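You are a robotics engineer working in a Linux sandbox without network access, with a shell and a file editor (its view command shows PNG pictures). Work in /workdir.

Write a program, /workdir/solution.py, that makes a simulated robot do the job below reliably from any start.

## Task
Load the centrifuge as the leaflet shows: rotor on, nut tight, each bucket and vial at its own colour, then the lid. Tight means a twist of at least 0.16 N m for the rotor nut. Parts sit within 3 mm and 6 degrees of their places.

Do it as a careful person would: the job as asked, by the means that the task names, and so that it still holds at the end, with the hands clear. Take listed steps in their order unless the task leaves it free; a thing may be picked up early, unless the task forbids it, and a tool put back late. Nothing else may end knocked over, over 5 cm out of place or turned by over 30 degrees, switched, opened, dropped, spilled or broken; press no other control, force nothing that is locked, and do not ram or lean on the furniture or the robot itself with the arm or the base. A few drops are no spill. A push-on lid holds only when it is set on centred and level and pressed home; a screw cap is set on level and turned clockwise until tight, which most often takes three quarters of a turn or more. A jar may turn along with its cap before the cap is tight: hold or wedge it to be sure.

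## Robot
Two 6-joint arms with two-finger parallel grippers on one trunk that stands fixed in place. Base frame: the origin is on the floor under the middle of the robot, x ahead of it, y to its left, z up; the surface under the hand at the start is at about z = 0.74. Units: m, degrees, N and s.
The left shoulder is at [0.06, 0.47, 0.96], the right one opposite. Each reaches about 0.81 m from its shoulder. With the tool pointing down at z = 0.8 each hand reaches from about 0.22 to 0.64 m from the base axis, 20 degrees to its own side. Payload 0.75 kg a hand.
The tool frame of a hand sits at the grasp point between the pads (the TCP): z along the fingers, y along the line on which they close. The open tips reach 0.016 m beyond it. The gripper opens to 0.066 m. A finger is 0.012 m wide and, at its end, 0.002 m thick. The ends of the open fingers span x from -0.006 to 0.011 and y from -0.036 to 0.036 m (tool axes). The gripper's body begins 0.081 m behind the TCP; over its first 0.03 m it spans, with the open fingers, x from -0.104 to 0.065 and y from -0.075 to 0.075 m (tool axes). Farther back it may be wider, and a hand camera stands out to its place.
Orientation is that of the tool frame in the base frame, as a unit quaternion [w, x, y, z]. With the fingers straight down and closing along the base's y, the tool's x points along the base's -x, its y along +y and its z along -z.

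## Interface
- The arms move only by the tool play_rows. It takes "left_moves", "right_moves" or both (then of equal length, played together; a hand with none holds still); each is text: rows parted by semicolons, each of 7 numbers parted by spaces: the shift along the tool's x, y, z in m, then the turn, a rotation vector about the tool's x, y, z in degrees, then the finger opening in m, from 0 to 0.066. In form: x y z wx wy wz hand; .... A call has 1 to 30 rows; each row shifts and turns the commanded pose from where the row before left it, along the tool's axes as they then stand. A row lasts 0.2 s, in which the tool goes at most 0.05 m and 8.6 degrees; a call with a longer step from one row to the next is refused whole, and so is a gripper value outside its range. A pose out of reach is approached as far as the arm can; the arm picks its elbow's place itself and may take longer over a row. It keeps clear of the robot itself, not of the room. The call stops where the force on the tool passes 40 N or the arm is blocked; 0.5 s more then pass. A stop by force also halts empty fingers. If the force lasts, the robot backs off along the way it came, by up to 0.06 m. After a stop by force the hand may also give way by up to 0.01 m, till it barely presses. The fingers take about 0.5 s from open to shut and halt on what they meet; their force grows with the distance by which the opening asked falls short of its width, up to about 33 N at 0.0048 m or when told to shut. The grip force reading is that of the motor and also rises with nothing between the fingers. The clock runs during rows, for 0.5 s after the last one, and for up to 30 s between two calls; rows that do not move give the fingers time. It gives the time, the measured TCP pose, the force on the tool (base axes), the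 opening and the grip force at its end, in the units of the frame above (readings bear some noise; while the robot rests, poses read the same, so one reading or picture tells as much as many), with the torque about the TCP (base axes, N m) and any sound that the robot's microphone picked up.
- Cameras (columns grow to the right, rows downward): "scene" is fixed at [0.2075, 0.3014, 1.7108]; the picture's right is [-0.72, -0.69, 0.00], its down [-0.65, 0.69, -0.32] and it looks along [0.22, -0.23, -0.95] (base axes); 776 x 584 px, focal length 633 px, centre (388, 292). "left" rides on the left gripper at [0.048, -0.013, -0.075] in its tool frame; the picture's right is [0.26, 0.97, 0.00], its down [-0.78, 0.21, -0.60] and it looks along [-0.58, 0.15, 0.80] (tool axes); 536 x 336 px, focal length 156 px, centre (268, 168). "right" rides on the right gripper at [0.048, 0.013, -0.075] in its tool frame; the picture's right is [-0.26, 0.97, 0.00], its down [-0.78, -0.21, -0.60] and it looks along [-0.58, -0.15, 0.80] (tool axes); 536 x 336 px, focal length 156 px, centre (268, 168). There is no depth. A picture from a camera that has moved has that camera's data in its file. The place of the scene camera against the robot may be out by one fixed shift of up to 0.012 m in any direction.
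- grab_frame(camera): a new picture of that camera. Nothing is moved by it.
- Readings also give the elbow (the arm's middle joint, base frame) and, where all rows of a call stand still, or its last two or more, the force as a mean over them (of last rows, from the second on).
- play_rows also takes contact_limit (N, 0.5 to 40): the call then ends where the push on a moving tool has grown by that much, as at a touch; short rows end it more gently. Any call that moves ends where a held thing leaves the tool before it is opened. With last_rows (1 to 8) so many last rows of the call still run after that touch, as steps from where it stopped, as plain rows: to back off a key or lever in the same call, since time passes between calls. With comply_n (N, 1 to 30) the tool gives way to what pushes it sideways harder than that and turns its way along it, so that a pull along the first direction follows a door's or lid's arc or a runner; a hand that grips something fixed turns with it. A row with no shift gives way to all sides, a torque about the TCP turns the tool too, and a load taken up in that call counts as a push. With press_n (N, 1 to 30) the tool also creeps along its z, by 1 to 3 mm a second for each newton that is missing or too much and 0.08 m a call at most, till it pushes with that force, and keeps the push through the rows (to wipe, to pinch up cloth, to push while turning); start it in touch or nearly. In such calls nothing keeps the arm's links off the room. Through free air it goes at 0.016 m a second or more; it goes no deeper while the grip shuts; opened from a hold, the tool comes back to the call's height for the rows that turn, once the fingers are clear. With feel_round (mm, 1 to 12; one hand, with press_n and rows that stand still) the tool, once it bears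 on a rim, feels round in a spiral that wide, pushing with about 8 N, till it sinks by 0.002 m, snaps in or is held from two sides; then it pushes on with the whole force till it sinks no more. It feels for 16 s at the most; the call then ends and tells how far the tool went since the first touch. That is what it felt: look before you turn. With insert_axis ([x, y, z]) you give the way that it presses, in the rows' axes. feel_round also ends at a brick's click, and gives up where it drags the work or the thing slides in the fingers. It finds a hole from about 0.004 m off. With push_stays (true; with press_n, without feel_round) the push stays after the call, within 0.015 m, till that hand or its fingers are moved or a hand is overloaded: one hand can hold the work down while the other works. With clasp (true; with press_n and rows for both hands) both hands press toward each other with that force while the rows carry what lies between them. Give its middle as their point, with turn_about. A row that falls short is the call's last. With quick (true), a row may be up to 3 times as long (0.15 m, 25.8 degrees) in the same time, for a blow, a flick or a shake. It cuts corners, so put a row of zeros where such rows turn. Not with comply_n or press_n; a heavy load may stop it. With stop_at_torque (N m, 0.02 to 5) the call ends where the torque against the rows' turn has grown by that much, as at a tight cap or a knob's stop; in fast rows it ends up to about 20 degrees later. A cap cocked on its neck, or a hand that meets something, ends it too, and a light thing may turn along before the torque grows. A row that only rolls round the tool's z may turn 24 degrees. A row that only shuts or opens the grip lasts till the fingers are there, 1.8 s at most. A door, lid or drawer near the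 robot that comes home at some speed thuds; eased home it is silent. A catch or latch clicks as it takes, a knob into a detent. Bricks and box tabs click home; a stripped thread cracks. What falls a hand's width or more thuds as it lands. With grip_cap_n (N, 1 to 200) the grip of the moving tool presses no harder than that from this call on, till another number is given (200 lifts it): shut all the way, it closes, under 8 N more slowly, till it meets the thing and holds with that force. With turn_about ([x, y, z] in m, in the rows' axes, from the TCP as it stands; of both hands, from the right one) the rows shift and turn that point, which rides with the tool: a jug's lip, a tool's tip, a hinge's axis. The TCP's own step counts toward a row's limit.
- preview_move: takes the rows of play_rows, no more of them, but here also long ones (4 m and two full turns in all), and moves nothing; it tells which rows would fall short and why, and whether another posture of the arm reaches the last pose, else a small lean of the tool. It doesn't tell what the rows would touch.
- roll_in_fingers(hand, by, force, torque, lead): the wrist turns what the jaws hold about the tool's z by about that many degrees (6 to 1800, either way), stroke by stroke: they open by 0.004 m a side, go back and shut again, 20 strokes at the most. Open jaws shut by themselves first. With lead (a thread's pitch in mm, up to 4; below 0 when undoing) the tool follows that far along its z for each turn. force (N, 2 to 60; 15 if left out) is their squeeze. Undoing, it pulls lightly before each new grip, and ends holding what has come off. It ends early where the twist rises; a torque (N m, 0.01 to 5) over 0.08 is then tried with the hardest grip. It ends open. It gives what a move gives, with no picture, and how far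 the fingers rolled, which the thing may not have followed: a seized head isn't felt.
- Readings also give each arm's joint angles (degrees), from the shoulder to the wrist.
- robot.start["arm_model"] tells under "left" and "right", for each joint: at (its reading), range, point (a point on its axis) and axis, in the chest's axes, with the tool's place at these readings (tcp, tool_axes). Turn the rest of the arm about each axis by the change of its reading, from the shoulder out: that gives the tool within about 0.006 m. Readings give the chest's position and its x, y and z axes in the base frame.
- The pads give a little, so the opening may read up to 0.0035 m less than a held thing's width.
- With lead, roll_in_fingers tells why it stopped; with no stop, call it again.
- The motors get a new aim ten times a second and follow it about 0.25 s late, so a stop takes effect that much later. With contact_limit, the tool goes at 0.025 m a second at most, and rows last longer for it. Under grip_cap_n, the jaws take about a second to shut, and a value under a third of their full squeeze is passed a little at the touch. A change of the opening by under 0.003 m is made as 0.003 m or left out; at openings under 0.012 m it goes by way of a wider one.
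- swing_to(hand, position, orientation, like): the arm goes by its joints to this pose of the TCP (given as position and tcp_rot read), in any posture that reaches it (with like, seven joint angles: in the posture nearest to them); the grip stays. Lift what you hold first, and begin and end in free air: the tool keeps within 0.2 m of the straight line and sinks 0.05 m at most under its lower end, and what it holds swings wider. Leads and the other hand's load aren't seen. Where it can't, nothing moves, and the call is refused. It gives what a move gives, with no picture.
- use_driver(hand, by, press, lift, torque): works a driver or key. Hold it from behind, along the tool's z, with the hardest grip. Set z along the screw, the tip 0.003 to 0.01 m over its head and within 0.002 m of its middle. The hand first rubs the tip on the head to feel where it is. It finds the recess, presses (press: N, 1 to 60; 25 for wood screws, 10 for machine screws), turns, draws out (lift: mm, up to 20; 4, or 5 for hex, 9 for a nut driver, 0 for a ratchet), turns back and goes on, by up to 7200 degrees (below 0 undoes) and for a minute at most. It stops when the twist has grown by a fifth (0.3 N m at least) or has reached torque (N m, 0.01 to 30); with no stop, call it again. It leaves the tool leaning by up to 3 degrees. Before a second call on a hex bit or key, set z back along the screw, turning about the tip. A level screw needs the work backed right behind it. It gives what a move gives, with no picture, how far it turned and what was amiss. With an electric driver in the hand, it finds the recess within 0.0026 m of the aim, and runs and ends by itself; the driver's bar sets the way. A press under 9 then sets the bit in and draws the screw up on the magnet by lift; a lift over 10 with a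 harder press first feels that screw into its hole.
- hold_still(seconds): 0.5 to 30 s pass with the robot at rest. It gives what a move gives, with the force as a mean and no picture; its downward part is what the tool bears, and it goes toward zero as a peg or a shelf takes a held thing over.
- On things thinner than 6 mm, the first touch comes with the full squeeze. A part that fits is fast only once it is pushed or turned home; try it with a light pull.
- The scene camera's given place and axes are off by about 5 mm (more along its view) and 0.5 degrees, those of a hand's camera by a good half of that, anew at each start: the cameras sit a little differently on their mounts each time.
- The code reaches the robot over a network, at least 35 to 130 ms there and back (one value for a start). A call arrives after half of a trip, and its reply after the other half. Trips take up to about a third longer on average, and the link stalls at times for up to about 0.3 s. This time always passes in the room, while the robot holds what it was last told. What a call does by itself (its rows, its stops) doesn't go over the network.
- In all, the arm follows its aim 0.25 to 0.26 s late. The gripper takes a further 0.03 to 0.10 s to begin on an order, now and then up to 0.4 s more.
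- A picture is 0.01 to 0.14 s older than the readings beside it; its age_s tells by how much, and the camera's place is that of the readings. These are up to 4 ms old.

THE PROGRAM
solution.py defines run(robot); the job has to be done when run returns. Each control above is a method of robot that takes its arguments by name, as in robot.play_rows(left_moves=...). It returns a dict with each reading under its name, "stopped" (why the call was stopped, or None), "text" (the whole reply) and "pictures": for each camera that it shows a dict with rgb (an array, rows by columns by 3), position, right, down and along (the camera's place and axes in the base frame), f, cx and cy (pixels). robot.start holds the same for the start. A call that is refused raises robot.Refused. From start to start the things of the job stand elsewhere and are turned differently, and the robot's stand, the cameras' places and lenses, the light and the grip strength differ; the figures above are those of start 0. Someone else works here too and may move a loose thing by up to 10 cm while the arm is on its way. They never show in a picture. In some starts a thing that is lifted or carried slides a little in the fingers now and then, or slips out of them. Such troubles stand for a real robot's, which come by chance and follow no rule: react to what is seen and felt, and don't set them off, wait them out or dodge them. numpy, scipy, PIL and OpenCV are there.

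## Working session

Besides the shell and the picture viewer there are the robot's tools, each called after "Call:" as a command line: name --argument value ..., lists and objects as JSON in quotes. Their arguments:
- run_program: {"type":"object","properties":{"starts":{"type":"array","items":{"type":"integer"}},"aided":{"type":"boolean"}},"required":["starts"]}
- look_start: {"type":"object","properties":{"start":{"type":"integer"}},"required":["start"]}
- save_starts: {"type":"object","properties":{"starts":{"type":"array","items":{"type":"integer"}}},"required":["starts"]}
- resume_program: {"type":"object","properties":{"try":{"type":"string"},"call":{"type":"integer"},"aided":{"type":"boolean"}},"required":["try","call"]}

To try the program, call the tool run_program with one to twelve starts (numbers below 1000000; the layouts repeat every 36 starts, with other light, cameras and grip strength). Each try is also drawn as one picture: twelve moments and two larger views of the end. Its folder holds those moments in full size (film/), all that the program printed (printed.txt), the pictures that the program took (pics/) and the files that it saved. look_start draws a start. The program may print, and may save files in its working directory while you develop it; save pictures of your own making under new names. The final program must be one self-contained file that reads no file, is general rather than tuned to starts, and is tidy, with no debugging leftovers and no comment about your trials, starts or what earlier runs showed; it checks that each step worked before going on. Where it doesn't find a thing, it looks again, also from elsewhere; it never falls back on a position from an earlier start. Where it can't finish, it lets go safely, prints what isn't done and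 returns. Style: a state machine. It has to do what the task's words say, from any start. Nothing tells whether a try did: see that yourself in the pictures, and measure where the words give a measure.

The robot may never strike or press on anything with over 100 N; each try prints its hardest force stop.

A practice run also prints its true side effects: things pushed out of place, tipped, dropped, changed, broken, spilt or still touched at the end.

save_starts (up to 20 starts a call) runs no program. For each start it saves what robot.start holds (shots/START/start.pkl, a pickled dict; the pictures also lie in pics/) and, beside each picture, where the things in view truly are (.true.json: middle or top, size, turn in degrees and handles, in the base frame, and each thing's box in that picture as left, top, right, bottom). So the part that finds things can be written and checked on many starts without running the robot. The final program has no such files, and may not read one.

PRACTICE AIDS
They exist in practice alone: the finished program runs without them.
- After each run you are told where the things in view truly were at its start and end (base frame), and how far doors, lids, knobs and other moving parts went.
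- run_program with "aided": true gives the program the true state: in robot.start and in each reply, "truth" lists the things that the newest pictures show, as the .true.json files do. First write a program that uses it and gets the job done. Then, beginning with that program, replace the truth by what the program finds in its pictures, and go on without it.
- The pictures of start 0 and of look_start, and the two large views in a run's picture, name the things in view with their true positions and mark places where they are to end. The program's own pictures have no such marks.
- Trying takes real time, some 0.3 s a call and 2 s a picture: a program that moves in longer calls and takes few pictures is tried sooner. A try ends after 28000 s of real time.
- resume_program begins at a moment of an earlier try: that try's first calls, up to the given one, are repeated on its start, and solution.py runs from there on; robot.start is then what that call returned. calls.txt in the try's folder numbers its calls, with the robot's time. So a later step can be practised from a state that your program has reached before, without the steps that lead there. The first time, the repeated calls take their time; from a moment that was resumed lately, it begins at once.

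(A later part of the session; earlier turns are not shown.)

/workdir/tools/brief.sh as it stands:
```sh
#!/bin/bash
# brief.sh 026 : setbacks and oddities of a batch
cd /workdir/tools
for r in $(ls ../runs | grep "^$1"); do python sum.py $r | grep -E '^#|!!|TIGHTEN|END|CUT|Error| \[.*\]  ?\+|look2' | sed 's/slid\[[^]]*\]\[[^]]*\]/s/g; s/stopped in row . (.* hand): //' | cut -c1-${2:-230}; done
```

Call:
run_program --starts '[451,487,454,455,456,457,458,460,462,463,464,465]'

```text
start 451: the program ran to its end; ended at 859 s after 498 calls; force stops 0; side effects: none; picture: runs/030_start451/film.png
truly, at the start (base frame, m): white centrifuge middle [0.452, -0.091, 0.814], turned -86.0 degrees; rotor middle [0.531, -0.287, 0.762], turned -51.0 degrees; red bucket middle [0.41, -0.255, 0.773], turned 94.0 degrees; red vial middle [0.405, 0.05, 0.759], turned 138.0 degrees; red bucket middle [0.289, -0.378, 0.773], turned -79.0 degrees; red vial middle [0.373, 0.012, 0.758], turned -84.0 degrees; blue bucket middle [0.401, -0.39, 0.773], turned 154.0 degrees; blue vial middle [0.318, 0.133, 0.78], turned -81.0 degrees; blue bucket middle [0.306, -0.267, 0.773], turned 129.0 degrees; blue vial middle [0.386, 0.122, 0.78], turned -78.0 degrees; centrifuge lid middle [0.517, 0.116, 0.778], turned -175.0 degrees; rotor nut middle [0.34, 0.199, 0.758], turned -131.0 degrees; green kit board middle [0.43, -0.093, 0.758], turned -86.0 degrees; sample label middle [0.486, -0.485, 0.815], turned -90.0 degrees
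truly, at the end (base frame, m): white centrifuge middle [0.452, -0.092, 0.814], turned -86.0 degrees; rotor middle [0.464, -0.091, 0.854], turned -84.0 degrees; red bucket middle [0.46, -0.052, 0.839], turned 124.0 degrees; red vial middle [0.461, -0.052, 0.85], turned -1.0 degrees; red bucket middle [0.468, -0.132, 0.839], turned 2.0 degrees; red vial middle [0.468, -0.131, 0.85], turned -92.0 degrees; blue bucket middle [0.505, -0.087, 0.839], turned 176.0 degrees; blue vial middle [0.505, -0.088, 0.85], turned -111.0 degrees; blue bucket middle [0.424, -0.095, 0.839], turned 129.0 degrees; blue vial middle [0.424, -0.095, 0.85], turned -98.0 degrees; centrifuge lid middle [0.465, -0.091, 0.883], turned 145.0 degrees; rotor nut middle [0.465, -0.091, 0.874], turned -85.0 degrees; sample label middle [0.486, -0.485, 0.815], turned -90.0 degrees; brown mailer left inner wall middle [0.365, -0.581, 0.741], turned to 0.0 degrees (shut 90.0, open 0.0); brown mailer left wall top middle [0.365, -0.615, 0.741], turned to 0.0 degrees (shut 90.0, open 0.0); label feeder middle [0.521, -0.485, 0.777], turned -90.0 degrees
truly, parts that move: brown mailer left inner wall turns from 90 (shut) to 0 (open) degrees: 0 at the start, 0 to 0 on the way, 0 at the end; brown mailer left wall top turns from 90 (shut) to 0 (open) degrees: 0 at the start, 0 to 0 on the way, 0 at the end; brown mailer left outer wall turns from 90 (shut) to 0 (open) degrees: 0 at the start, 0 to 0 on the way, 0 at the end

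start 487: the program ran to its end; ended at 850 s after 432 calls; force stops 0; side effects: none; picture: runs/030_start487/film.png
truly, at the start (base frame, m): white centrifuge middle [0.452, -0.091, 0.814], turned -86.0 degrees; rotor middle [0.531, -0.287, 0.762], turned -51.0 degrees; red bucket middle [0.41, -0.255, 0.773], turned 94.0 degrees; red vial middle [0.405, 0.05, 0.759], turned 138.0 degrees; red bucket middle [0.289, -0.378, 0.773], turned -79.0 degrees; red vial middle [0.373, 0.012, 0.758], turned -84.0 degrees; blue bucket middle [0.401, -0.39, 0.773], turned 154.0 degrees; blue vial middle [0.318, 0.133, 0.78], turned -81.0 degrees; blue bucket middle [0.306, -0.267, 0.773], turned 129.0 degrees; blue vial middle [0.386, 0.122, 0.78], turned -78.0 degrees; centrifuge lid middle [0.517, 0.116, 0.778], turned -175.0 degrees; rotor nut middle [0.34, 0.199, 0.758], turned -131.0 degrees; green kit board middle [0.43, -0.093, 0.758], turned -86.0 degrees; sample label middle [0.486, -0.485, 0.815], turned -90.0 degrees; green lead middle [0.539, 0.295, 0.743]
truly, at the end (base frame, m): white centrifuge middle [0.452, -0.092, 0.814], turned -86.0 degrees; rotor middle [0.464, -0.091, 0.854], turned -87.0 degrees; red bucket middle [0.462, -0.052, 0.839], turned 123.0 degrees; red vial middle [0.405, 0.05, 0.759], turned 138.0 degrees; red bucket middle [0.466, -0.131, 0.839], turned -9.0 degrees; red vial middle [0.302, -0.106, 0.758], turned 146.0 degrees; blue bucket middle [0.505, -0.089, 0.839], turned 172.0 degrees; blue vial middle [0.506, -0.089, 0.85], turned -111.0 degrees; blue bucket middle [0.424, -0.094, 0.839], turned 129.0 degrees; blue vial middle [0.386, 0.122, 0.78], turned -78.0 degrees; centrifuge lid middle [0.517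, 0.116, 0.778], turned -175.0 degrees; rotor nut middle [0.464, -0.091, 0.874], turned -89.0 degrees; sample label middle [0.486, -0.485, 0.815], turned -90.0 degrees; brown mailer left inner wall middle [0.365, -0.581, 0.741], turned to 0.0 degrees (shut 90.0, open 0.0); label feeder middle [0.521, -0.485, 0.777], turned -90.0 degrees; brown mailer left wall top middle [0.365, -0.615, 0.741], turned to 0.0 degrees (shut 90.0, open 0.0)
truly, parts that move: brown mailer left inner wall turns from 90 (shut) to 0 (open) degrees: 0 at the start, 0 to 0 on the way, 0 at the end; brown mailer left wall top turns from 90 (shut) to 0 (open) degrees: 0 at the start, 0 to 0 on the way, 0 at the end; brown mailer left front ear turns from 90 (shut) to 0 (open) degrees: -0 at the start, -0 to -0 on the way, -0 at the end; brown mailer front wall turns from 90 (shut) to 0 (open) degrees: 0 at the start, 0 to 0 on the way, 0 at the end; brown mailer left outer wall turns from 90 (shut) to 0 (open) degrees: 0 at the start, 0 to 0 on the way, 0 at the end
Not done, as the right arm could not reach its aim. Not in place: blue vial, red vial, red vial, lid.

start 454: the program ran to its end; ended at 722 s after 424 calls; force stops 0; side effects: none; picture: runs/030_start454/film.png
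truly, at the start (base frame, m): white centrifuge middle [0.457, 0.154, 0.814], turned -91.0 degrees; rotor middle [0.572, -0.038, 0.762], turned 9.0 degrees; red bucket middle [0.401, -0.004, 0.773], turned 89.0 degrees; red vial middle [0.376, 0.304, 0.78], turned 89.0 degrees; red bucket middle [0.286, -0.09, 0.773], turned 138.0 degrees; red vial middle [0.309, 0.262, 0.78], turned -97.0 degrees; blue bucket middle [0.394, -0.13, 0.773], turned -176.0 degrees; blue vial middle [0.268, 0.333, 0.77], turned -176.0 degrees; blue bucket middle [0.304, 0.059, 0.773], turned -17.0 degrees; blue vial middle [0.377, 0.356, 0.78], turned 89.0 degrees; centrifuge lid middle [0.507, 0.364, 0.778], turned 89.0 degrees; rotor nut middle [0.301, 0.414, 0.758], turned -25.0 degrees; green kit board middle [0.435, 0.155, 0.758], turned -91.0 degrees; sample label middle [0.536, -0.235, 0.815], turned -90.0 degrees; label feeder middle [0.571, -0.235, 0.777], turned -90.0 degrees
truly, at the end (base frame, m): white centrifuge middle [0.457, 0.154, 0.814], turned -91.0 degrees; rotor middle [0.47, 0.154, 0.854], turned 89.0 degrees; red bucket middle [0.469, 0.115, 0.839], turned 77.0 degrees; red vial middle [0.47, 0.195, 0.85], turned 89.0 degrees; red bucket middle [0.47, 0.195, 0.839], turned 161.0 degrees; red vial middle [0.469, 0.115, 0.85], turned -95.0 degrees; blue bucket middle [0.43, 0.155, 0.839], turned -134.0 degrees; blue vial middle [0.43, 0.155, 0.85], turned 174.0 degrees; blue bucket middle [0.51, 0.154, 0.839], turned 10.0 degrees; blue vial middle [0.511, 0.154, 0.85], turned 80.0 degrees; centrifuge lid middle [0.47, 0.154, 0.883], turned 58.0 degrees; rotor nut middle [0.47, 0.154, 0.874], turned -108.0 degrees; brown mailer right front ear middle [0.318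, -0.675, 0.741], turned to -0.0 degrees (shut 90.0, open 0.0); brown mailer front wall middle [0.317, -0.54, 0.741], turned to 0.0 degrees (shut 90.0, open 0.0); brown mailer right outer wall middle [0.415, -0.68, 0.741], turned to 0.0 degrees (shut 90.0, open 0.0); brown mailer right wall top middle [0.415, -0.715, 0.741], turned to 0.0 degrees (shut 90.0, open 0.0)
truly, parts that move: brown mailer left front ear turns from 90 (shut) to 0 (open) degrees: -0 at the start, -0 to -0 on the way, -0 at the end; brown mailer front wall turns from 90 (shut) to 0 (open) degrees: 0 at the start, 0 to 0 on the way, 0 at the end; brown mailer left outer wall turns from 90 (shut) to 0 (open) degrees: 0 at the start, 0 to 0 on the way, 0 at the end; brown mailer left inner wall turns from 90 (shut) to 0 (open) degrees: 0 at the start, 0 to 0 on the way, 0 at the end; brown mailer left wall top turns from 90 (shut) to 0 (open) degrees: 0 at the start, 0 to 0 on the way, 0 at the end; brown mailer back wall turns from 90 (shut) to 0 (open) degrees: -0 at the start, -0 to -0 on the way, -0 at the end; brown mailer right outer wall turns from 90 (shut) to 0 (open) degrees: 0 at the start, 0 to 0 on the way, 0 at the end; brown mailer right front ear turns from 90 (shut) to 0 (open) degrees: -0 at the start, -0 to -0 on the way, -0 at the end

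start 455: the program ran to its end; ended at 1258 s after 822 calls; force stops 0; side effects: none; picture: runs/030_start455/film.png
truly, at the start (base frame, m): white centrifuge middle [0.61, -0.042, 0.814], turned -89.0 degrees; rotor middle [0.679, -0.241, 0.762], turned -54.0 degrees; red bucket middle [0.56, -0.203, 0.773], turned 91.0 degrees; red vial middle [0.516, 0.081, 0.78], turned -173.0 degrees; red bucket middle [0.456, -0.321, 0.773], turned -125.0 degrees; red vial middle [0.41, 0.116, 0.77], turned 103.0 degrees; blue bucket middle [0.562, -0.268, 0.773], turned 91.0 degrees; blue vial middle [0.393, 0.188, 0.748], turned 86.0 degrees; blue bucket middle [0.468, -0.171, 0.773], turned 86.0 degrees; blue vial middle [0.522, 0.156, 0.78], turned 91.0 degrees; centrifuge lid middle [0.649, 0.19, 0.778], turned 175.0 degrees; rotor nut middle [0.43, 0.237, 0.758], turned -18.0 degrees; green kit board middle [0.587, -0.043, 0.758], turned -89.0 degrees; sample label middle [0.636, -0.435, 0.815], turned -90.0 degrees
truly, at the end (base frame, m): white centrifuge middle [0.61, -0.043, 0.814], turned -89.0 degrees; rotor middle [0.622, -0.042, 0.854], turned -86.0 degrees; red bucket middle [0.626, -0.083, 0.839], turned 104.0 degrees; red vial middle [0.625, -0.083, 0.85], turned 177.0 degrees; red bucket middle [0.619, -0.003, 0.839], turned -118.0 degrees; red vial middle [0.619, -0.003, 0.85], turned 73.0 degrees; blue bucket middle [0.582, -0.045, 0.839], turned 101.0 degrees; blue vial middle [0.582, -0.044, 0.85], turned 167.0 degrees; blue bucket middle [0.663, -0.039, 0.839], turned 164.0 degrees; blue vial middle [0.663, -0.04, 0.85], turned 85.0 degrees; centrifuge lid middle [0.622, -0.042, 0.883], turned -165.0 degrees; rotor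 nut middle [0.622, -0.042, 0.874], turned -58.0 degrees; brown mailer left front ear middle [0.418, -0.605, 0.741], turned to -0.0 degrees (shut 90.0, open 0.0); brown mailer left inner wall middle [0.515, -0.531, 0.741], turned to 0.0 degrees (shut 90.0, open 0.0); brown mailer left wall top middle [0.515, -0.565, 0.741], turned to 0.0 degrees (shut 90.0, open 0.0); brown mailer left outer wall middle [0.515, -0.6, 0.741], turned to 0.0 degrees (shut 90.0, open 0.0)
truly, parts that move: brown mailer left front ear turns from 90 (shut) to 0 (open) degrees: -0 at the start, -0 to -0 on the way, -0 at the end; brown mailer left inner wall turns from 90 (shut) to 0 (open) degrees: 0 at the start, 0 to 0 on the way, 0 at the end; brown mailer left wall top turns from 90 (shut) to 0 (open) degrees: 0 at the start, 0 to 0 on the way, 0 at the end; brown mailer left outer wall turns from 90 (shut) to 0 (open) degrees: 0 at the start, 0 to 0 on the way, 0 at the end; brown mailer front wall turns from 90 (shut) to 0 (open) degrees: 0 at the start, 0 to 0 on the way, 0 at the end; brown mailer right front ear turns from 90 (shut) to 0 (open) degrees: -0 at the start, -0 to -0 on the way, -0 at the end

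start 456: the program ran to its end; ended at 811 s after 483 calls; force stops 0; side effects: none; picture: runs/030_start456/film.png
truly, at the start (base frame, m): white centrifuge middle [0.498, 0.055, 0.814], turned -92.0 degrees; rotor middle [0.606, -0.151, 0.762], turned 29.0 degrees; red bucket middle [0.441, -0.103, 0.773], turned 88.0 degrees; red vial middle [0.418, 0.206, 0.78], turned 88.0 degrees; red bucket middle [0.32, -0.131, 0.773], turned 132.0 degrees; red vial middle [0.346, 0.237, 0.78], turned -155.0 degrees; blue bucket middle [0.406, -0.28, 0.753], turned 8.0 degrees; blue vial middle [0.341, 0.301, 0.78], turned -49.0 degrees; blue bucket middle [0.379, -0.101, 0.773], turned 88.0 degrees; blue vial middle [0.42, 0.258, 0.78], turned 88.0 degrees; centrifuge lid middle [0.55, 0.265, 0.778], turned 88.0 degrees; rotor nut middle [0.359, 0.344, 0.758], turned -32.0 degrees; green kit board middle [0.476, 0.056, 0.758], turned -92.0 degrees; sample label middle [0.536, -0.335, 0.815], turned -90.0 degrees; label feeder middle [0.571, -0.335, 0.777], turned -90.0 degrees
truly, at the end (base frame, m): white centrifuge middle [0.499, 0.055, 0.814], turned -92.0 degrees; rotor middle [0.511, 0.055, 0.854], turned 88.0 degrees; red bucket middle [0.512, 0.095, 0.839], turned 88.0 degrees; red vial middle [0.511, 0.015, 0.85], turned 78.0 degrees; red bucket middle [0.511, 0.015, 0.839], turned 113.0 degrees; red vial middle [0.513, 0.095, 0.85], turned -155.0 degrees; blue bucket middle [0.471, 0.056, 0.839], turned -144.0 degrees; blue vial middle [0.471, 0.056, 0.85], turned -79.0 degrees; blue bucket middle [0.552, 0.054, 0.839], turned 138.0 degrees; blue vial middle [0.552, 0.053, 0.85], turned 58.0 degrees; centrifuge lid middle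 [0.513, 0.054, 0.883], turned 68.0 degrees; rotor nut middle [0.511, 0.055, 0.874], turned -3.0 degrees; brown mailer left front ear middle [0.318, -0.505, 0.741], turned to -0.0 degrees (shut 90.0, open 0.0); brown mailer left wall top middle [0.415, -0.465, 0.741], turned to 0.0 degrees (shut 90.0, open 0.0); brown mailer left inner wall middle [0.415, -0.431, 0.741], turned to 0.0 degrees (shut 90.0, open 0.0); brown mailer left outer wall middle [0.415, -0.5, 0.741], turned to 0.0 degrees (shut 90.0, open 0.0)
truly, parts that move: brown mailer left front ear turns from 90 (shut) to 0 (open) degrees: -0 at the start, -0 to -0 on the way, -0 at the end; brown mailer left wall top turns from 90 (shut) to 0 (open) degrees: 0 at the start, 0 to 0 on the way, 0 at the end; brown mailer left inner wall turns from 90 (shut) to 0 (open) degrees: 0 at the start, 0 to 0 on the way, 0 at the end; brown mailer left outer wall turns from 90 (shut) to 0 (open) degrees: 0 at the start, 0 to 0 on the way, 0 at the end; brown mailer back wall turns from 90 (shut) to 0 (open) degrees: -0 at the start, -0 to -0 on the way, -0 at the end

start 457: the program ran to its end; ended at 786 s after 490 calls; force stops 0; side effects: none; picture: runs/030_start457/film.png
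truly, at the start (base frame, m): white centrifuge middle [0.473, 0.062, 0.814], turned -91.0 degrees; rotor middle [0.592, -0.116, 0.762], turned -3.0 degrees; red bucket middle [0.418, -0.097, 0.773], turned 89.0 degrees; red vial middle [0.391, 0.212, 0.78], turned 89.0 degrees; red bucket middle [0.383, -0.223, 0.773], turned -80.0 degrees; red vial middle [0.28, 0.205, 0.77], turned 40.0 degrees; blue bucket middle [0.417, -0.162, 0.773], turned 89.0 degrees; blue vial middle [0.31, 0.31, 0.78], turned 170.0 degrees; blue bucket middle [0.356, -0.096, 0.773], turned 89.0 degrees; blue vial middle [0.392, 0.264, 0.78], turned 89.0 degrees; centrifuge lid middle [0.522, 0.272, 0.778], turned 89.0 degrees; rotor nut middle [0.365, 0.327, 0.758], turned 120.0 degrees; green kit board middle [0.451, 0.062, 0.758], turned -91.0 degrees; sample label middle [0.536, -0.335, 0.815], turned -90.0 degrees; label feeder middle [0.571, -0.335, 0.777], turned -90.0 degrees; green lead middle [0.589, 0.445, 0.743]
truly, at the end (base frame, m): white centrifuge middle [0.473, 0.062, 0.814], turned -91.0 degrees; rotor middle [0.486, 0.062, 0.854], turned 86.0 degrees; red bucket middle [0.483, 0.023, 0.839], turned 107.0 degrees; red vial middle [0.483, 0.023, 0.85], turned 89.0 degrees; red bucket middle [0.489, 0.102, 0.839], turned -74.0 degrees; red vial middle [0.49, 0.102, 0.85], turned 50.0 degrees; blue bucket middle [0.446, 0.064, 0.839], turned 68.0 degrees; blue vial middle [0.447, 0.065, 0.85], turned 160.0 degrees; blue bucket middle [0.527, 0.059, 0.839], turned 136.0 degrees; blue vial middle [0.527, 0.06, 0.85], turned 100.0 degrees; centrifuge lid middle [0.486, 0.061, 0.883], turned 69.0 degrees; rotor nut middle [0.486, 0.062, 0.874], turned 69.0 degrees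; brown mailer left front ear middle [0.318, -0.505, 0.741], turned to -0.0 degrees (shut 90.0, open 0.0); brown mailer left wall top middle [0.415, -0.465, 0.741], turned to 0.0 degrees (shut 90.0, open 0.0); brown mailer left inner wall middle [0.415, -0.431, 0.741], turned to 0.0 degrees (shut 90.0, open 0.0); brown mailer left outer wall middle [0.415, -0.5, 0.741], turned to 0.0 degrees (shut 90.0, open 0.0)
truly, parts that move: brown mailer left front ear turns from 90 (shut) to 0 (open) degrees: -0 at the start, -0 to -0 on the way, -0 at the end; brown mailer left wall top turns from 90 (shut) to 0 (open) degrees: 0 at the start, 0 to 0 on the way, 0 at the end; brown mailer left inner wall turns from 90 (shut) to 0 (open) degrees: 0 at the start, 0 to 0 on the way, 0 at the end; brown mailer left outer wall turns from 90 (shut) to 0 (open) degrees: 0 at the start, 0 to 0 on the way, 0 at the end; brown mailer left back ear turns from 90 (shut) to 0 (open) degrees: 0 at the start, 0 to 0 on the way, 0 at the end; brown mailer front wall turns from 90 (shut) to 0 (open) degrees: 0 at the start, 0 to 0 on the way, 0 at the end

start 458: the program ran to its end; ended at 831 s after 487 calls; force stops 0; side effects: none; picture: runs/030_start458/film.png
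truly, at the start (base frame, m): white centrifuge middle [0.518, 0.091, 0.814], turned -91.0 degrees; rotor middle [0.582, -0.11, 0.762], turned -56.0 degrees; red bucket middle [0.464, -0.069, 0.773], turned 89.0 degrees; red vial middle [0.43, 0.216, 0.78], turned 20.0 degrees; red bucket middle [0.289, -0.161, 0.753], turned 95.0 degrees; red vial middle [0.341, 0.236, 0.78], turned 107.0 degrees; blue bucket middle [0.464, -0.134, 0.773], turned 89.0 degrees; blue vial middle [0.386, 0.292, 0.78], turned 89.0 degrees; blue bucket middle [0.34, -0.035, 0.773], turned -178.0 degrees; blue vial middle [0.436, 0.291, 0.78], turned 89.0 degrees; centrifuge lid middle [0.566, 0.301, 0.778], turned 89.0 degrees; rotor nut middle [0.446, 0.352, 0.758], turned -56.0 degrees; green kit board middle [0.496, 0.091, 0.758], turned -91.0 degrees; sample label middle [0.536, -0.335, 0.815], turned -90.0 degrees; label feeder middle [0.571, -0.335, 0.777], turned -90.0 degrees; green lead middle [0.589, 0.445, 0.743]
truly, at the end (base frame, m): white centrifuge middle [0.518, 0.091, 0.814], turned -91.0 degrees; rotor middle [0.53, 0.091, 0.854], turned -89.0 degrees; red bucket middle [0.531, 0.051, 0.839], turned 40.0 degrees; red vial middle [0.531, 0.051, 0.85], turned 11.0 degrees; red bucket middle [0.53, 0.131, 0.839], turned -121.0 degrees; red vial middle [0.531, 0.131, 0.85], turned 107.0 degrees; blue bucket middle [0.491, 0.091, 0.839], turned 16.0 degrees; blue vial middle [0.491, 0.091, 0.85], turned 80.0 degrees; blue bucket middle [0.57, 0.092, 0.839], turned -139.0 degrees; blue vial middle [0.57, 0.092, 0.85], turned 60.0 degrees; centrifuge lid middle [0.532, 0.09, 0.883], turned 69.0 degrees; rotor nut middle [0.531, 0.091, 0.874], turned -86.0 degrees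; brown mailer left front ear middle [0.318, -0.505, 0.741], turned to -0.0 degrees (shut 90.0, open 0.0); brown mailer left wall top middle [0.415, -0.465, 0.741], turned to 0.0 degrees (shut 90.0, open 0.0); brown mailer left inner wall middle [0.415, -0.431, 0.741], turned to 0.0 degrees (shut 90.0, open 0.0); brown mailer left outer wall middle [0.415, -0.5, 0.741], turned to 0.0 degrees (shut 90.0, open 0.0)
truly, parts that move: brown mailer left front ear turns from 90 (shut) to 0 (open) degrees: -0 at the start, -0 to -0 on the way, -0 at the end; brown mailer left wall top turns from 90 (shut) to 0 (open) degrees: 0 at the start, 0 to 0 on the way, 0 at the end; brown mailer left inner wall turns from 90 (shut) to 0 (open) degrees: 0 at the start, 0 to 0 on the way, 0 at the end; brown mailer left outer wall turns from 90 (shut) to 0 (open) degrees: 0 at the start, 0 to 0 on the way, 0 at the end; brown mailer front wall turns from 90 (shut) to 0 (open) degrees: 0 at the start, 0 to 0 on the way, 0 at the end; brown mailer right front ear turns from 90 (shut) to 0 (open) degrees: -0 at the start, -0 to -0 on the way, -0 at the end

start 460: the program ran to its end; ended at 756 s after 455 calls; force stops 0; side effects: none; picture: runs/030_start460/film.png
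truly, at the start (base frame, m): white centrifuge middle [0.471, 0.051, 0.814], turned -91.0 degrees; rotor middle [0.535, -0.15, 0.762], turned -56.0 degrees; red bucket middle [0.417, -0.108, 0.773], turned 89.0 degrees; red vial middle [0.389, 0.2, 0.78], turned 89.0 degrees; red bucket middle [0.335, -0.215, 0.773], turned 62.0 degrees; red vial middle [0.311, 0.188, 0.78], turned -46.0 degrees; blue bucket middle [0.393, -0.231, 0.773], turned 131.0 degrees; blue vial middle [0.339, 0.253, 0.78], turned 89.0 degrees; blue bucket middle [0.355, -0.108, 0.773], turned 89.0 degrees; blue vial middle [0.436, 0.222, 0.78], turned -129.0 degrees; centrifuge lid middle [0.602, 0.295, 0.776], turned 10.0 degrees; rotor nut middle [0.377, 0.314, 0.758], turned 89.0 degrees; green kit board middle [0.449, 0.051, 0.758], turned -91.0 degrees
truly, at the end (base frame, m): white centrifuge middle [0.472, 0.051, 0.814], turned -91.0 degrees; rotor middle [0.484, 0.051, 0.854], turned -92.0 degrees; red bucket middle [0.484, 0.01, 0.839], turned 92.0 degrees; red vial middle [0.484, 0.01, 0.85], turned 90.0 degrees; red bucket middle [0.486, 0.09, 0.839], turned 76.0 degrees; red vial middle [0.487, 0.09, 0.85], turned -35.0 degrees; blue bucket middle [0.445, 0.051, 0.839], turned 81.0 degrees; blue vial middle [0.445, 0.051, 0.85], turned 78.0 degrees; blue bucket middle [0.525, 0.05, 0.839], turned 136.0 degrees; blue vial middle [0.525, 0.05, 0.85], turned -138.0 degrees; centrifuge lid middle [0.484, 0.05, 0.883], turned -30.0 degrees; rotor nut middle [0.484, 0.051, 0.874], turned 109.0 degrees; brown mailer left front ear middle [0.318, -0.505, 0.741], turned to -0.0 degrees (shut 90.0, open 0.0); brown mailer left wall top middle [0.415, -0.465, 0.741], turned to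 0.0 degrees (shut 90.0, open 0.0); brown mailer left inner wall middle [0.415, -0.431, 0.741], turned to 0.0 degrees (shut 90.0, open 0.0); brown mailer left outer wall middle [0.415, -0.5, 0.741], turned to 0.0 degrees (shut 90.0, open 0.0)
truly, parts that move: brown mailer left front ear turns from 90 (shut) to 0 (open) degrees: -0 at the start, -0 to -0 on the way, -0 at the end; brown mailer left wall top turns from 90 (shut) to 0 (open) degrees: 0 at the start, 0 to 0 on the way, 0 at the end; brown mailer left inner wall turns from 90 (shut) to 0 (open) degrees: 0 at the start, 0 to 0 on the way, 0 at the end; brown mailer left outer wall turns from 90 (shut) to 0 (open) degrees: 0 at the start, 0 to 0 on the way, 0 at the end; brown mailer front wall turns from 90 (shut) to 0 (open) degrees: 0 at the start, 0 to 0 on the way, 0 at the end

start 462: the program ran to its end; ended at 748 s after 476 calls; force stops 0; side effects: none; picture: runs/030_start462/film.png
truly, at the start (base frame, m): white centrifuge middle [0.527, 0.11, 0.814], turned -90.0 degrees; rotor middle [0.6, -0.077, 0.762], turned -170.0 degrees; red bucket middle [0.475, -0.051, 0.773], turned 90.0 degrees; red vial middle [0.442, 0.257, 0.78], turned 90.0 degrees; red bucket middle [0.366, -0.169, 0.773], turned -46.0 degrees; red vial middle [0.392, 0.257, 0.78], turned 90.0 degrees; blue bucket middle [0.464, -0.155, 0.773], turned -135.0 degrees; blue vial middle [0.35, 0.314, 0.78], turned 150.0 degrees; blue bucket middle [0.365, -0.035, 0.773], turned 65.0 degrees; blue vial middle [0.442, 0.309, 0.78], turned 90.0 degrees; centrifuge lid middle [0.589, 0.34, 0.778], turned -152.0 degrees; rotor nut middle [0.416, 0.39, 0.758], turned -163.0 degrees; green kit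 board middle [0.505, 0.109, 0.758], turned -90.0 degrees; sample label middle [0.586, -0.285, 0.815], turned -90.0 degrees; label feeder middle [0.621, -0.285, 0.777], turned -90.0 degrees; brown mailer left inner wall middle [0.465, -0.381, 0.741], turned to 0.0 degrees (shut 90.0, open 0.0)
truly, at the end (base frame, m): white centrifuge middle [0.527, 0.109, 0.814], turned -90.0 degrees; rotor middle [0.54, 0.11, 0.854], turned -89.0 degrees; red bucket middle [0.54, 0.07, 0.839], turned 36.0 degrees; red vial middle [0.54, 0.071, 0.85], turned 91.0 degrees; red bucket middle [0.538, 0.15, 0.839], turned -10.0 degrees; red vial middle [0.538, 0.151, 0.85], turned 91.0 degrees; blue bucket middle [0.5, 0.109, 0.839], turned -122.0 degrees; blue vial middle [0.501, 0.11, 0.85], turned 140.0 degrees; blue bucket middle [0.579, 0.111, 0.839], turned 103.0 degrees; blue vial middle [0.579, 0.111, 0.85], turned 90.0 degrees; centrifuge lid middle [0.541, 0.109, 0.883], turned 178.0 degrees; rotor nut middle [0.54, 0.109, 0.874], turned 143.0 degrees; brown mailer left front ear middle [0.368, -0.455, 0.741], turned to -0.0 degrees (shut 90.0, open 0.0); brown mailer front wall middle [0.367, -0.59, 0.741], turned to 0.0 degrees (shut 90.0, open 0.0); brown mailer left outer wall middle [0.465, -0.45, 0.741], turned to 0.0 degrees (shut 90.0, open 0.0); brown mailer left wall top middle [0.465, -0.415, 0.741], turned to 0.0 degrees (shut 90.0, open 0.0)
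truly, parts that move: brown mailer left inner wall turns from 90 (shut) to 0 (open) degrees: 0 at the start, 0 to 0 on the way, 0 at the end; brown mailer left front ear turns from 90 (shut) to 0 (open) degrees: -0 at the start, -0 to -0 on the way, -0 at the end; brown mailer front wall turns from 90 (shut) to 0 (open) degrees: 0 at the start, 0 to 0 on the way, 0 at the end; brown mailer left outer wall turns from 90 (shut) to 0 (open) degrees: 0 at the start, 0 to 0 on the way, 0 at the end; brown mailer left wall top turns from 90 (shut) to 0 (open) degrees: 0 at the start, 0 to 0 on the way, 0 at the end; brown mailer left back ear turns from 90 (shut) to 0 (open) degrees: 0 at the start, 0 to 0 on the way, 0 at the end; brown mailer right outer wall turns from 90 (shut) to 0 (open) degrees: 0 at the start, 0 to 0 on the way, 0 at the end; brown mailer right inner wall turns from 90 (shut) to 0 (open) degrees: 0 at the start, 0 to 0 on the way, 0 at the end

start 463: the program ran to its end; ended at 758 s after 446 calls; force stops 0; side effects: none; picture: runs/030_start463/film.png
truly, at the start (base frame, m): white centrifuge middle [0.489, -0.151, 0.814], turned -89.0 degrees; rotor middle [0.575, -0.377, 0.762], turned 79.0 degrees; red bucket middle [0.471, -0.325, 0.773], turned -22.0 degrees; red vial middle [0.403, -0.004, 0.78], turned 91.0 degrees; red bucket middle [0.421, -0.444, 0.773], turned -15.0 degrees; red vial middle [0.334, -0.038, 0.78], turned -72.0 degrees; blue bucket middle [0.438, -0.377, 0.773], turned 91.0 degrees; blue vial middle [0.309, 0.078, 0.78], turned -36.0 degrees; blue bucket middle [0.327, -0.324, 0.773], turned 134.0 degrees; blue vial middle [0.403, 0.048, 0.78], turned 91.0 degrees; centrifuge lid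 middle [0.601, 0.081, 0.777], turned -19.0 degrees; rotor nut middle [0.354, 0.113, 0.758], turned -99.0 degrees; green kit board middle [0.466, -0.151, 0.758], turned -89.0 degrees; green lead middle [0.589, 0.245, 0.743]; sample label middle [0.536, -0.535, 0.815], turned -90.0 degrees
truly, at the end (base frame, m): white centrifuge middle [0.489, -0.151, 0.814], turned -90.0 degrees; rotor middle [0.502, -0.151, 0.854], turned 89.0 degrees; red bucket middle [0.503, -0.112, 0.839], turned 9.0 degrees; red vial middle [0.501, -0.192, 0.85], turned 70.0 degrees; red bucket middle [0.501, -0.192, 0.839], turned 33.0 degrees; red vial middle [0.503, -0.113, 0.85], turned -92.0 degrees; blue bucket middle [0.542, -0.152, 0.839], turned 100.0 degrees; blue vial middle [0.542, -0.152, 0.85], turned -66.0 degrees; blue bucket middle [0.463, -0.151, 0.839], turned 145.0 degrees; blue vial middle [0.463, -0.15, 0.85], turned 70.0 degrees; centrifuge lid middle [0.502, -0.15, 0.883], turned -80.0 degrees; rotor nut middle [0.501, -0.151, 0.874], turned -168.0 degrees; sample label middle [0.536, -0.535, 0.815], turned -90.0 degrees; brown mailer left inner wall middle [0.415, -0.631, 0.741], turned to 0.0 degrees (shut 90.0, open 0.0); brown mailer left wall top middle [0.415, -0.665, 0.741], turned to 0.0 degrees (shut 90.0, open 0.0); brown mailer left front ear middle [0.318, -0.705, 0.741], turned to -0.0 degrees (shut 90.0, open 0.0)
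truly, parts that move: brown mailer left inner wall turns from 90 (shut) to 0 (open) degrees: 0 at the start, 0 to 0 on the way, 0 at the end; brown mailer left wall top turns from 90 (shut) to 0 (open) degrees: 0 at the start, 0 to 0 on the way, 0 at the end; brown mailer left outer wall turns from 90 (shut) to 0 (open) degrees: 0 at the start, 0 to 0 on the way, 0 at the end; brown mailer left front ear turns from 90 (shut) to 0 (open) degrees: -0 at the start, -0 to -0 on the way, -0 at the end

start 464: the program ran to its end; ended at 740 s after 461 calls; force stops 0; side effects: none; picture: runs/030_start464/film.png
truly, at the start (base frame, m): white centrifuge middle [0.523, -0.048, 0.814], turned -89.0 degrees; rotor middle [0.591, -0.247, 0.762], turned -54.0 degrees; red bucket middle [0.473, -0.208, 0.773], turned 91.0 degrees; red vial middle [0.437, 0.1, 0.78], turned 91.0 degrees; red bucket middle [0.413, -0.32, 0.773], turned 91.0 degrees; red vial middle [0.352, 0.088, 0.78], turned 0.0 degrees; blue bucket middle [0.473, -0.273, 0.773], turned 91.0 degrees; blue vial middle [0.272, 0.132, 0.77], turned -3.0 degrees; blue bucket middle [0.366, -0.207, 0.773], turned -160.0 degrees; blue vial middle [0.437, 0.152, 0.78], turned 91.0 degrees; centrifuge lid middle [0.609, 0.198, 0.778], turned -176.0 degrees; rotor nut middle [0.441, 0.242, 0.758], turned 126.0 degrees; green kit board middle [0.501, -0.048, 0.758], turned -89.0 degrees; sample label middle [0.536, -0.435, 0.815], turned -90.0 degrees; label feeder middle [0.571, -0.435, 0.777], turned -90.0 degrees; green lead middle [0.589, 0.345, 0.743]
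truly, at the end (base frame, m): white centrifuge middle [0.523, -0.048, 0.814], turned -89.0 degrees; rotor middle [0.536, -0.048, 0.854], turned -89.0 degrees; red bucket middle [0.535, -0.007, 0.839], turned 91.0 degrees; red vial middle [0.537, -0.088, 0.85], turned 70.0 degrees; red bucket middle [0.537, -0.088, 0.839], turned 122.0 degrees; red vial middle [0.535, -0.006, 0.85], turned -10.0 degrees; blue bucket middle [0.575, -0.046, 0.839], turned 40.0 degrees; blue vial middle [0.576, -0.046, 0.85], turned -53.0 degrees; blue bucket middle [0.496, -0.048, 0.839], turned -165.0 degrees; blue vial middle [0.497, -0.048, 0.85], turned 161.0 degrees; centrifuge lid middle [0.537, -0.047, 0.883], turned 115.0 degrees; rotor nut middle [0.536, -0.048, 0.874], turned -145.0 degrees; sample label middle [0.536, -0.435, 0.815], turned -90.0 degrees; brown mailer left inner wall middle [0.415, -0.531, 0.741], turned to 0.0 degrees (shut 90.0, open 0.0); brown mailer left front ear middle [0.318, -0.605, 0.741], turned to -0.0 degrees (shut 90.0, open 0.0); brown mailer left wall top middle [0.415, -0.565, 0.741], turned to 0.0 degrees (shut 90.0, open 0.0)
truly, parts that move: brown mailer left inner wall turns from 90 (shut) to 0 (open) degrees: 0 at the start, 0 to 0 on the way, 0 at the end; brown mailer left front ear turns from 90 (shut) to 0 (open) degrees: -0 at the start, -0 to -0 on the way, -0 at the end; brown mailer left wall top turns from 90 (shut) to 0 (open) degrees: 0 at the start, 0 to 0 on the way, 0 at the end; brown mailer left outer wall turns from 90 (shut) to 0 (open) degrees: 0 at the start, 0 to 0 on the way, 0 at the end; brown mailer front wall turns from 90 (shut) to 0 (open) degrees: 0 at the start, 0 to 0 on the way, 0 at the end

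start 465: the program ran to its end; ended at 882 s after 504 calls; force stops 0; side effects: none; picture: runs/030_start465/film.png
truly, at the start (base frame, m): white centrifuge middle [0.517, -0.026, 0.814], turned -89.0 degrees; rotor middle [0.586, -0.225, 0.762], turned -54.0 degrees; red bucket middle [0.467, -0.187, 0.773], turned 91.0 degrees; red vial middle [0.431, 0.121, 0.78], turned 91.0 degrees; red bucket middle [0.412, -0.287, 0.773], turned -54.0 degrees; red vial middle [0.302, 0.153, 0.748], turned -96.0 degrees; blue bucket middle [0.468, -0.252, 0.773], turned 91.0 degrees; blue vial middle [0.322, 0.238, 0.77], turned -160.0 degrees; blue bucket middle [0.368, -0.181, 0.773], turned 93.0 degrees; blue vial middle [0.397, 0.209, 0.78], turned -27.0 degrees; centrifuge lid middle [0.56, 0.185, 0.778], turned 91.0 degrees; rotor nut middle [0.409, 0.261, 0.758], turned 97.0 degrees; green kit board middle [0.495, -0.027, 0.758], turned -89.0 degrees; sample label middle [0.536, -0.435, 0.815], turned -90.0 degrees
truly, at the end (base frame, m): white centrifuge middle [0.517, -0.026, 0.814], turned -89.0 degrees; rotor middle [0.53, -0.026, 0.854], turned -87.0 degrees; red bucket middle [0.527, 0.014, 0.839], turned 129.0 degrees; red vial middle [0.431, 0.121, 0.78], turned 91.0 degrees; red bucket middle [0.533, -0.067, 0.839], turned -4.0 degrees; red vial middle [0.302, 0.153, 0.748], turned -96.0 degrees; blue bucket middle [0.57, -0.024, 0.839], turned 120.0 degrees; blue vial middle [0.323, 0.235, 0.77], turned -160.0 degrees; blue bucket middle [0.49, -0.029, 0.839], turned 73.0 degrees; blue vial middle [0.397, 0.209, 0.78], turned -27.0 degrees; centrifuge lid middle [0.56, 0.185, 0.778], turned 91.0 degrees; rotor nut middle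 [0.53, -0.026, 0.874], turned 152.0 degrees; brown mailer left front ear middle [0.318, -0.605, 0.741], turned to -0.0 degrees (shut 90.0, open 0.0); brown mailer left inner wall middle [0.415, -0.531, 0.741], turned to 0.0 degrees (shut 90.0, open 0.0); sample label middle [0.536, -0.435, 0.815], turned -90.0 degrees; brown mailer left wall top middle [0.415, -0.565, 0.741], turned to 0.0 degrees (shut 90.0, open 0.0)
truly, parts that move: brown mailer left inner wall turns from 90 (shut) to 0 (open) degrees: 0 at the start, 0 to 0 on the way, 0 at the end; brown mailer left front ear turns from 90 (shut) to 0 (open) degrees: -0 at the start, -0 to -0 on the way, -0 at the end; brown mailer left wall top turns from 90 (shut) to 0 (open) degrees: 0 at the start, 0 to 0 on the way, 0 at the end; brown mailer front wall turns from 90 (shut) to 0 (open) degrees: 0 at the start, 0 to 0 on the way, 0 at the end; brown mailer left outer wall turns from 90 (shut) to 0 (open) degrees: 0 at the start, 0 to 0 on the way, 0 at the end
Not done, as the left arm could not reach its aim. Not in place: blue vial, blue vial, red vial, red vial, lid.
```

```bash
cd /workdir && tools/brief.sh 030 2>&1 | head -150
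```

```text
# 030_start451
86 TIGHTEN stop@181 stop@187
438 blue vial R30/2.9  - [lid[102 202 26] t0 d496] + [] s (0.5 0.3 37) (-0.3 -0.3 2)  - [] + [lid[101 203 27] t0 d516]
498 END real 1248 of 1494 []
# 030_start454
87 TIGHTEN stop@178 stop@184
424 END real 1094 of 1255 []
# 030_start455
125 TIGHTEN stop@487 stop@494
822 END real 1961 of 2175 []
# 030_start456
65 TIGHTEN stop@175 stop@192 stop@197
230 red bucket L30/2.7  - [blue bucket[ -60 -336 3] t83 d573] + [blue bucket[ -60 -340 2] t85 d542] s (-0.8 -0.4 30) (0.8 -0.7 7)
483 END real 1208 of 1372 []
# 030_start457
103 TIGHTEN stop@214 stop@221
490 END real 1174 of 1339 []
# 030_start458
83 TIGHTEN stop@193 stop@210 stop@215
487 END real 1245 of 1440 []
# 030_start460
63 TIGHTEN stop@183 stop@190
455 END real 1175 of 1303 []
# 030_start462
91 TIGHTEN stop@202 stop@209
476 END real 1126 of 1281 []
# 030_start463
48 rotor nut R30/2.4 !!52: the rotor nut is not where it was
60 rotor nut R30/5.4 !!64: the rotor nut is not where it was
107 TIGHTEN stop@197 stop@203
446 END real 1149 of 1298 ['the rotor nu
# 030_start464
73 TIGHTEN stop@211 stop@218
461 END real 1125 of 1270 []
# 030_start465
67 TIGHTEN stop@256 stop@269
402 blue vial L-52/9.2  [('left hand out of reach, approached as far as the arm can', 'row 7 (row 7: jo !!416: the left arm could not reach its aim
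417 PUT_ASIDE  [('left hand out of reach, approached as far as the arm can', 'row 1 (row 1: jo !!418: the left arm could not reach its aim
430 blue vial L-52/9.2  [('left hand out of reach, approached as far as the arm can', 'row 7 (row 7: jo !!442: the left arm could not reach its aim
443 PUT_ASIDE  [('left hand out of reach, approached as far as the arm can', 'row 1 (row 1: jo !!444: the left arm could not reach its aim
456 blue vial L-52/9.1  [('left hand out of reach, approached as far as the arm can', 'row 8 (row 8: jo !!469: the left arm could not reach its aim
470 PUT_ASIDE  [('left hand out of reach, approached as far as the arm can', 'row 1 (row 1: jo !!471: the left arm could not reach its aim
483 blue vial L-52/9.1  [('left hand out of reach, approached as far as the arm can', 'row 7 (row 7: jo !!495: the left arm could not reach its aim
496 PUT_ASIDE  [('left hand out of reach, approached as far as the arm can', 'row 1 (row 1: jo !!497: the left arm could not reach its aim
504 END real 1221 of 1460 ['the left arm
# 030_start487
95 TIGHTEN stop@186 stop@192
353 red vial t90 R-67/10.2 STAGE s  [('right hand out of reach, approached as far as the arm can', 'row 24 (row 24: !!366: the right arm could not reach its aim
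367 PUT_ASIDE  [('right hand out of reach, approached as far as the arm can', 'row 1 (row 1: j !!368: the right arm could not reach its aim
381 red vial t89 R-67/10.2 STAGE  [('right hand out of reach, approached as far as the arm can', 'row 25 (row 25: !!392: the right arm could not reach its aim
393 PUT_ASIDE  [('right hand out of reach, approached as far as the arm can', 'row 1 (row 1: j !!394: the right arm could not reach its aim  [('right hand out of reach, approached as far as the arm can', 'row 1 (row 1: j !!396: th
411 red vial t90 R-67/10.0 STAGE  [('right hand out of reach, approached as far as the arm can', 'row 24 (row 24: !!423: the right arm could not reach its aim
424 PUT_ASIDE  [('right hand out of reach, approached as far as the arm can', 'row 1 (row 1: j !!425: the right arm could not reach its aim
432 END real 1198 of 1475 ['the right ar
```

```bash
cd /workdir && grep -n -i "reach\|setback" runs/030_start465/trace.txt | cut -c1-300 | head -60; echo ------; grep -n -i "reach\|setback" runs/030_start487/trace.txt | cut -c1-300 | head -60
```

```text
402:416    !! [('left hand out of reach, approached as far as the arm can', 'row 7 (row 7: joint 5 at its end (1 is at the shoulder); short by 0.005 m and 0.0 degrees)')]
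403:416 SETBACK the left arm could not reach its aim
406:418    !! [('left hand out of reach, approached as far as the arm can', 'row 1 (row 1: joint 5 at its end (1 is at the shoulder); short by 0.01 m and 1.0 degrees)')]
407:418 SETBACK the left arm could not reach its aim
433:442    !! [('left hand out of reach, approached as far as the arm can', 'row 7 (row 7: joint 5 at its end (1 is at the shoulder); short by 0.005 m and 0.0 degrees)')]
434:442 SETBACK the left arm could not reach its aim
437:444    !! [('left hand out of reach, approached as far as the arm can', 'row 1 (row 1: joint 5 at its end (1 is at the shoulder); short by 0.009 m and 1.0 degrees)')]
438:444 SETBACK the left arm could not reach its aim
465:469    !! [('left hand out of reach, approached as far as the arm can', 'row 8 (row 8: joint 5 at its end (1 is at the shoulder); short by 0.024 m and 0.0 degrees)')]
466:469 SETBACK the left arm could not reach its aim
469:471    !! [('left hand out of reach, approached as far as the arm can', 'row 1 (row 1: joint 5 at its end (1 is at the shoulder); short by 0.011 m and 1.0 degrees)')]
470:471 SETBACK the left arm could not reach its aim
496:495    !! [('left hand out of reach, approached as far as the arm can', 'row 7 (row 7: joint 5 at its end (1 is at the shoulder); short by 0.004 m and 0.0 degrees)')]
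497:495 SETBACK the left arm could not reach its aim
500:497    !! [('left hand out of reach, approached as far as the arm can', 'row 1 (row 1: joint 5 at its end (1 is at the shoulder); short by 0.012 m and 1.0 degrees)')]
501:497 SETBACK the left arm could not reach its aim
508:504 END real 1221 of 1460 ['the left arm could not reach its aim', 'the left arm could not reach its aim', 'the left arm could not reach its aim', 'the left arm could not reach its aim', 'the left arm could not reach its aim', 'the left arm could not reach its aim', 'the left arm could not reach
------
416:366    !! [('right hand out of reach, approached as far as the arm can', 'row 24 (row 24: joint 5 at its end (1 is at the shoulder); short by 0.023 m and 7.0 degrees)')]
417:366 SETBACK the right arm could not reach its aim
420:368    !! [('right hand out of reach, approached as far as the arm can', 'row 1 (row 1: joint 5 at its end (1 is at the shoulder); short by 0.01 m and 0.0 degrees)')]
421:368 SETBACK the right arm could not reach its aim
447:392    !! [('right hand out of reach, approached as far as the arm can', 'row 25 (row 25: joint 5 at its end (1 is at the shoulder); short by 0.023 m and 7.0 degrees)')]
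448:392 SETBACK the right arm could not reach its aim
451:394    !! [('right hand out of reach, approached as far as the arm can', 'row 1 (row 1: joint 5 at its end (1 is at the shoulder); short by 0.009 m and 0.0 degrees)')]
452:394 SETBACK the right arm could not reach its aim
455:396    !! [('right hand out of reach, approached as far as the arm can', 'row 1 (row 1: joint 5 at its end (1 is at the shoulder); short by 0.005 m and 0.0 degrees)')]
456:396 SETBACK the right arm could not reach its aim
459:398    !! [('right hand out of reach, approached as far as the arm can', 'row 1 (row 1: joint 5 at its end (1 is at the shoulder); short by 0.011 m and 1.0 degrees)')]
460:398 SETBACK the right arm could not reach its aim
486:423    !! [('right hand out of reach, approached as far as the arm can', 'row 24 (row 24: joint 5 at its end (1 is at the shoulder); short by 0.025 m and 7.0 degrees)')]
487:423 SETBACK the right arm could not reach its aim
490:425    !! [('right hand out of reach, approached as far as the arm can', 'row 1 (row 1: joint 5 at its end (1 is at the shoulder); short by 0.01 m and 0.0 degrees)')]
491:425 SETBACK the right arm could not reach its aim
498:432 END real 1198 of 1475 ['the right arm could not reach its aim', 'the right arm could not reach its aim', 'the right arm could not reach its aim', 'the right arm could not reach its aim', 'the right arm could not reach its aim', 'the right arm could not reach its aim', 'the right arm could no
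```

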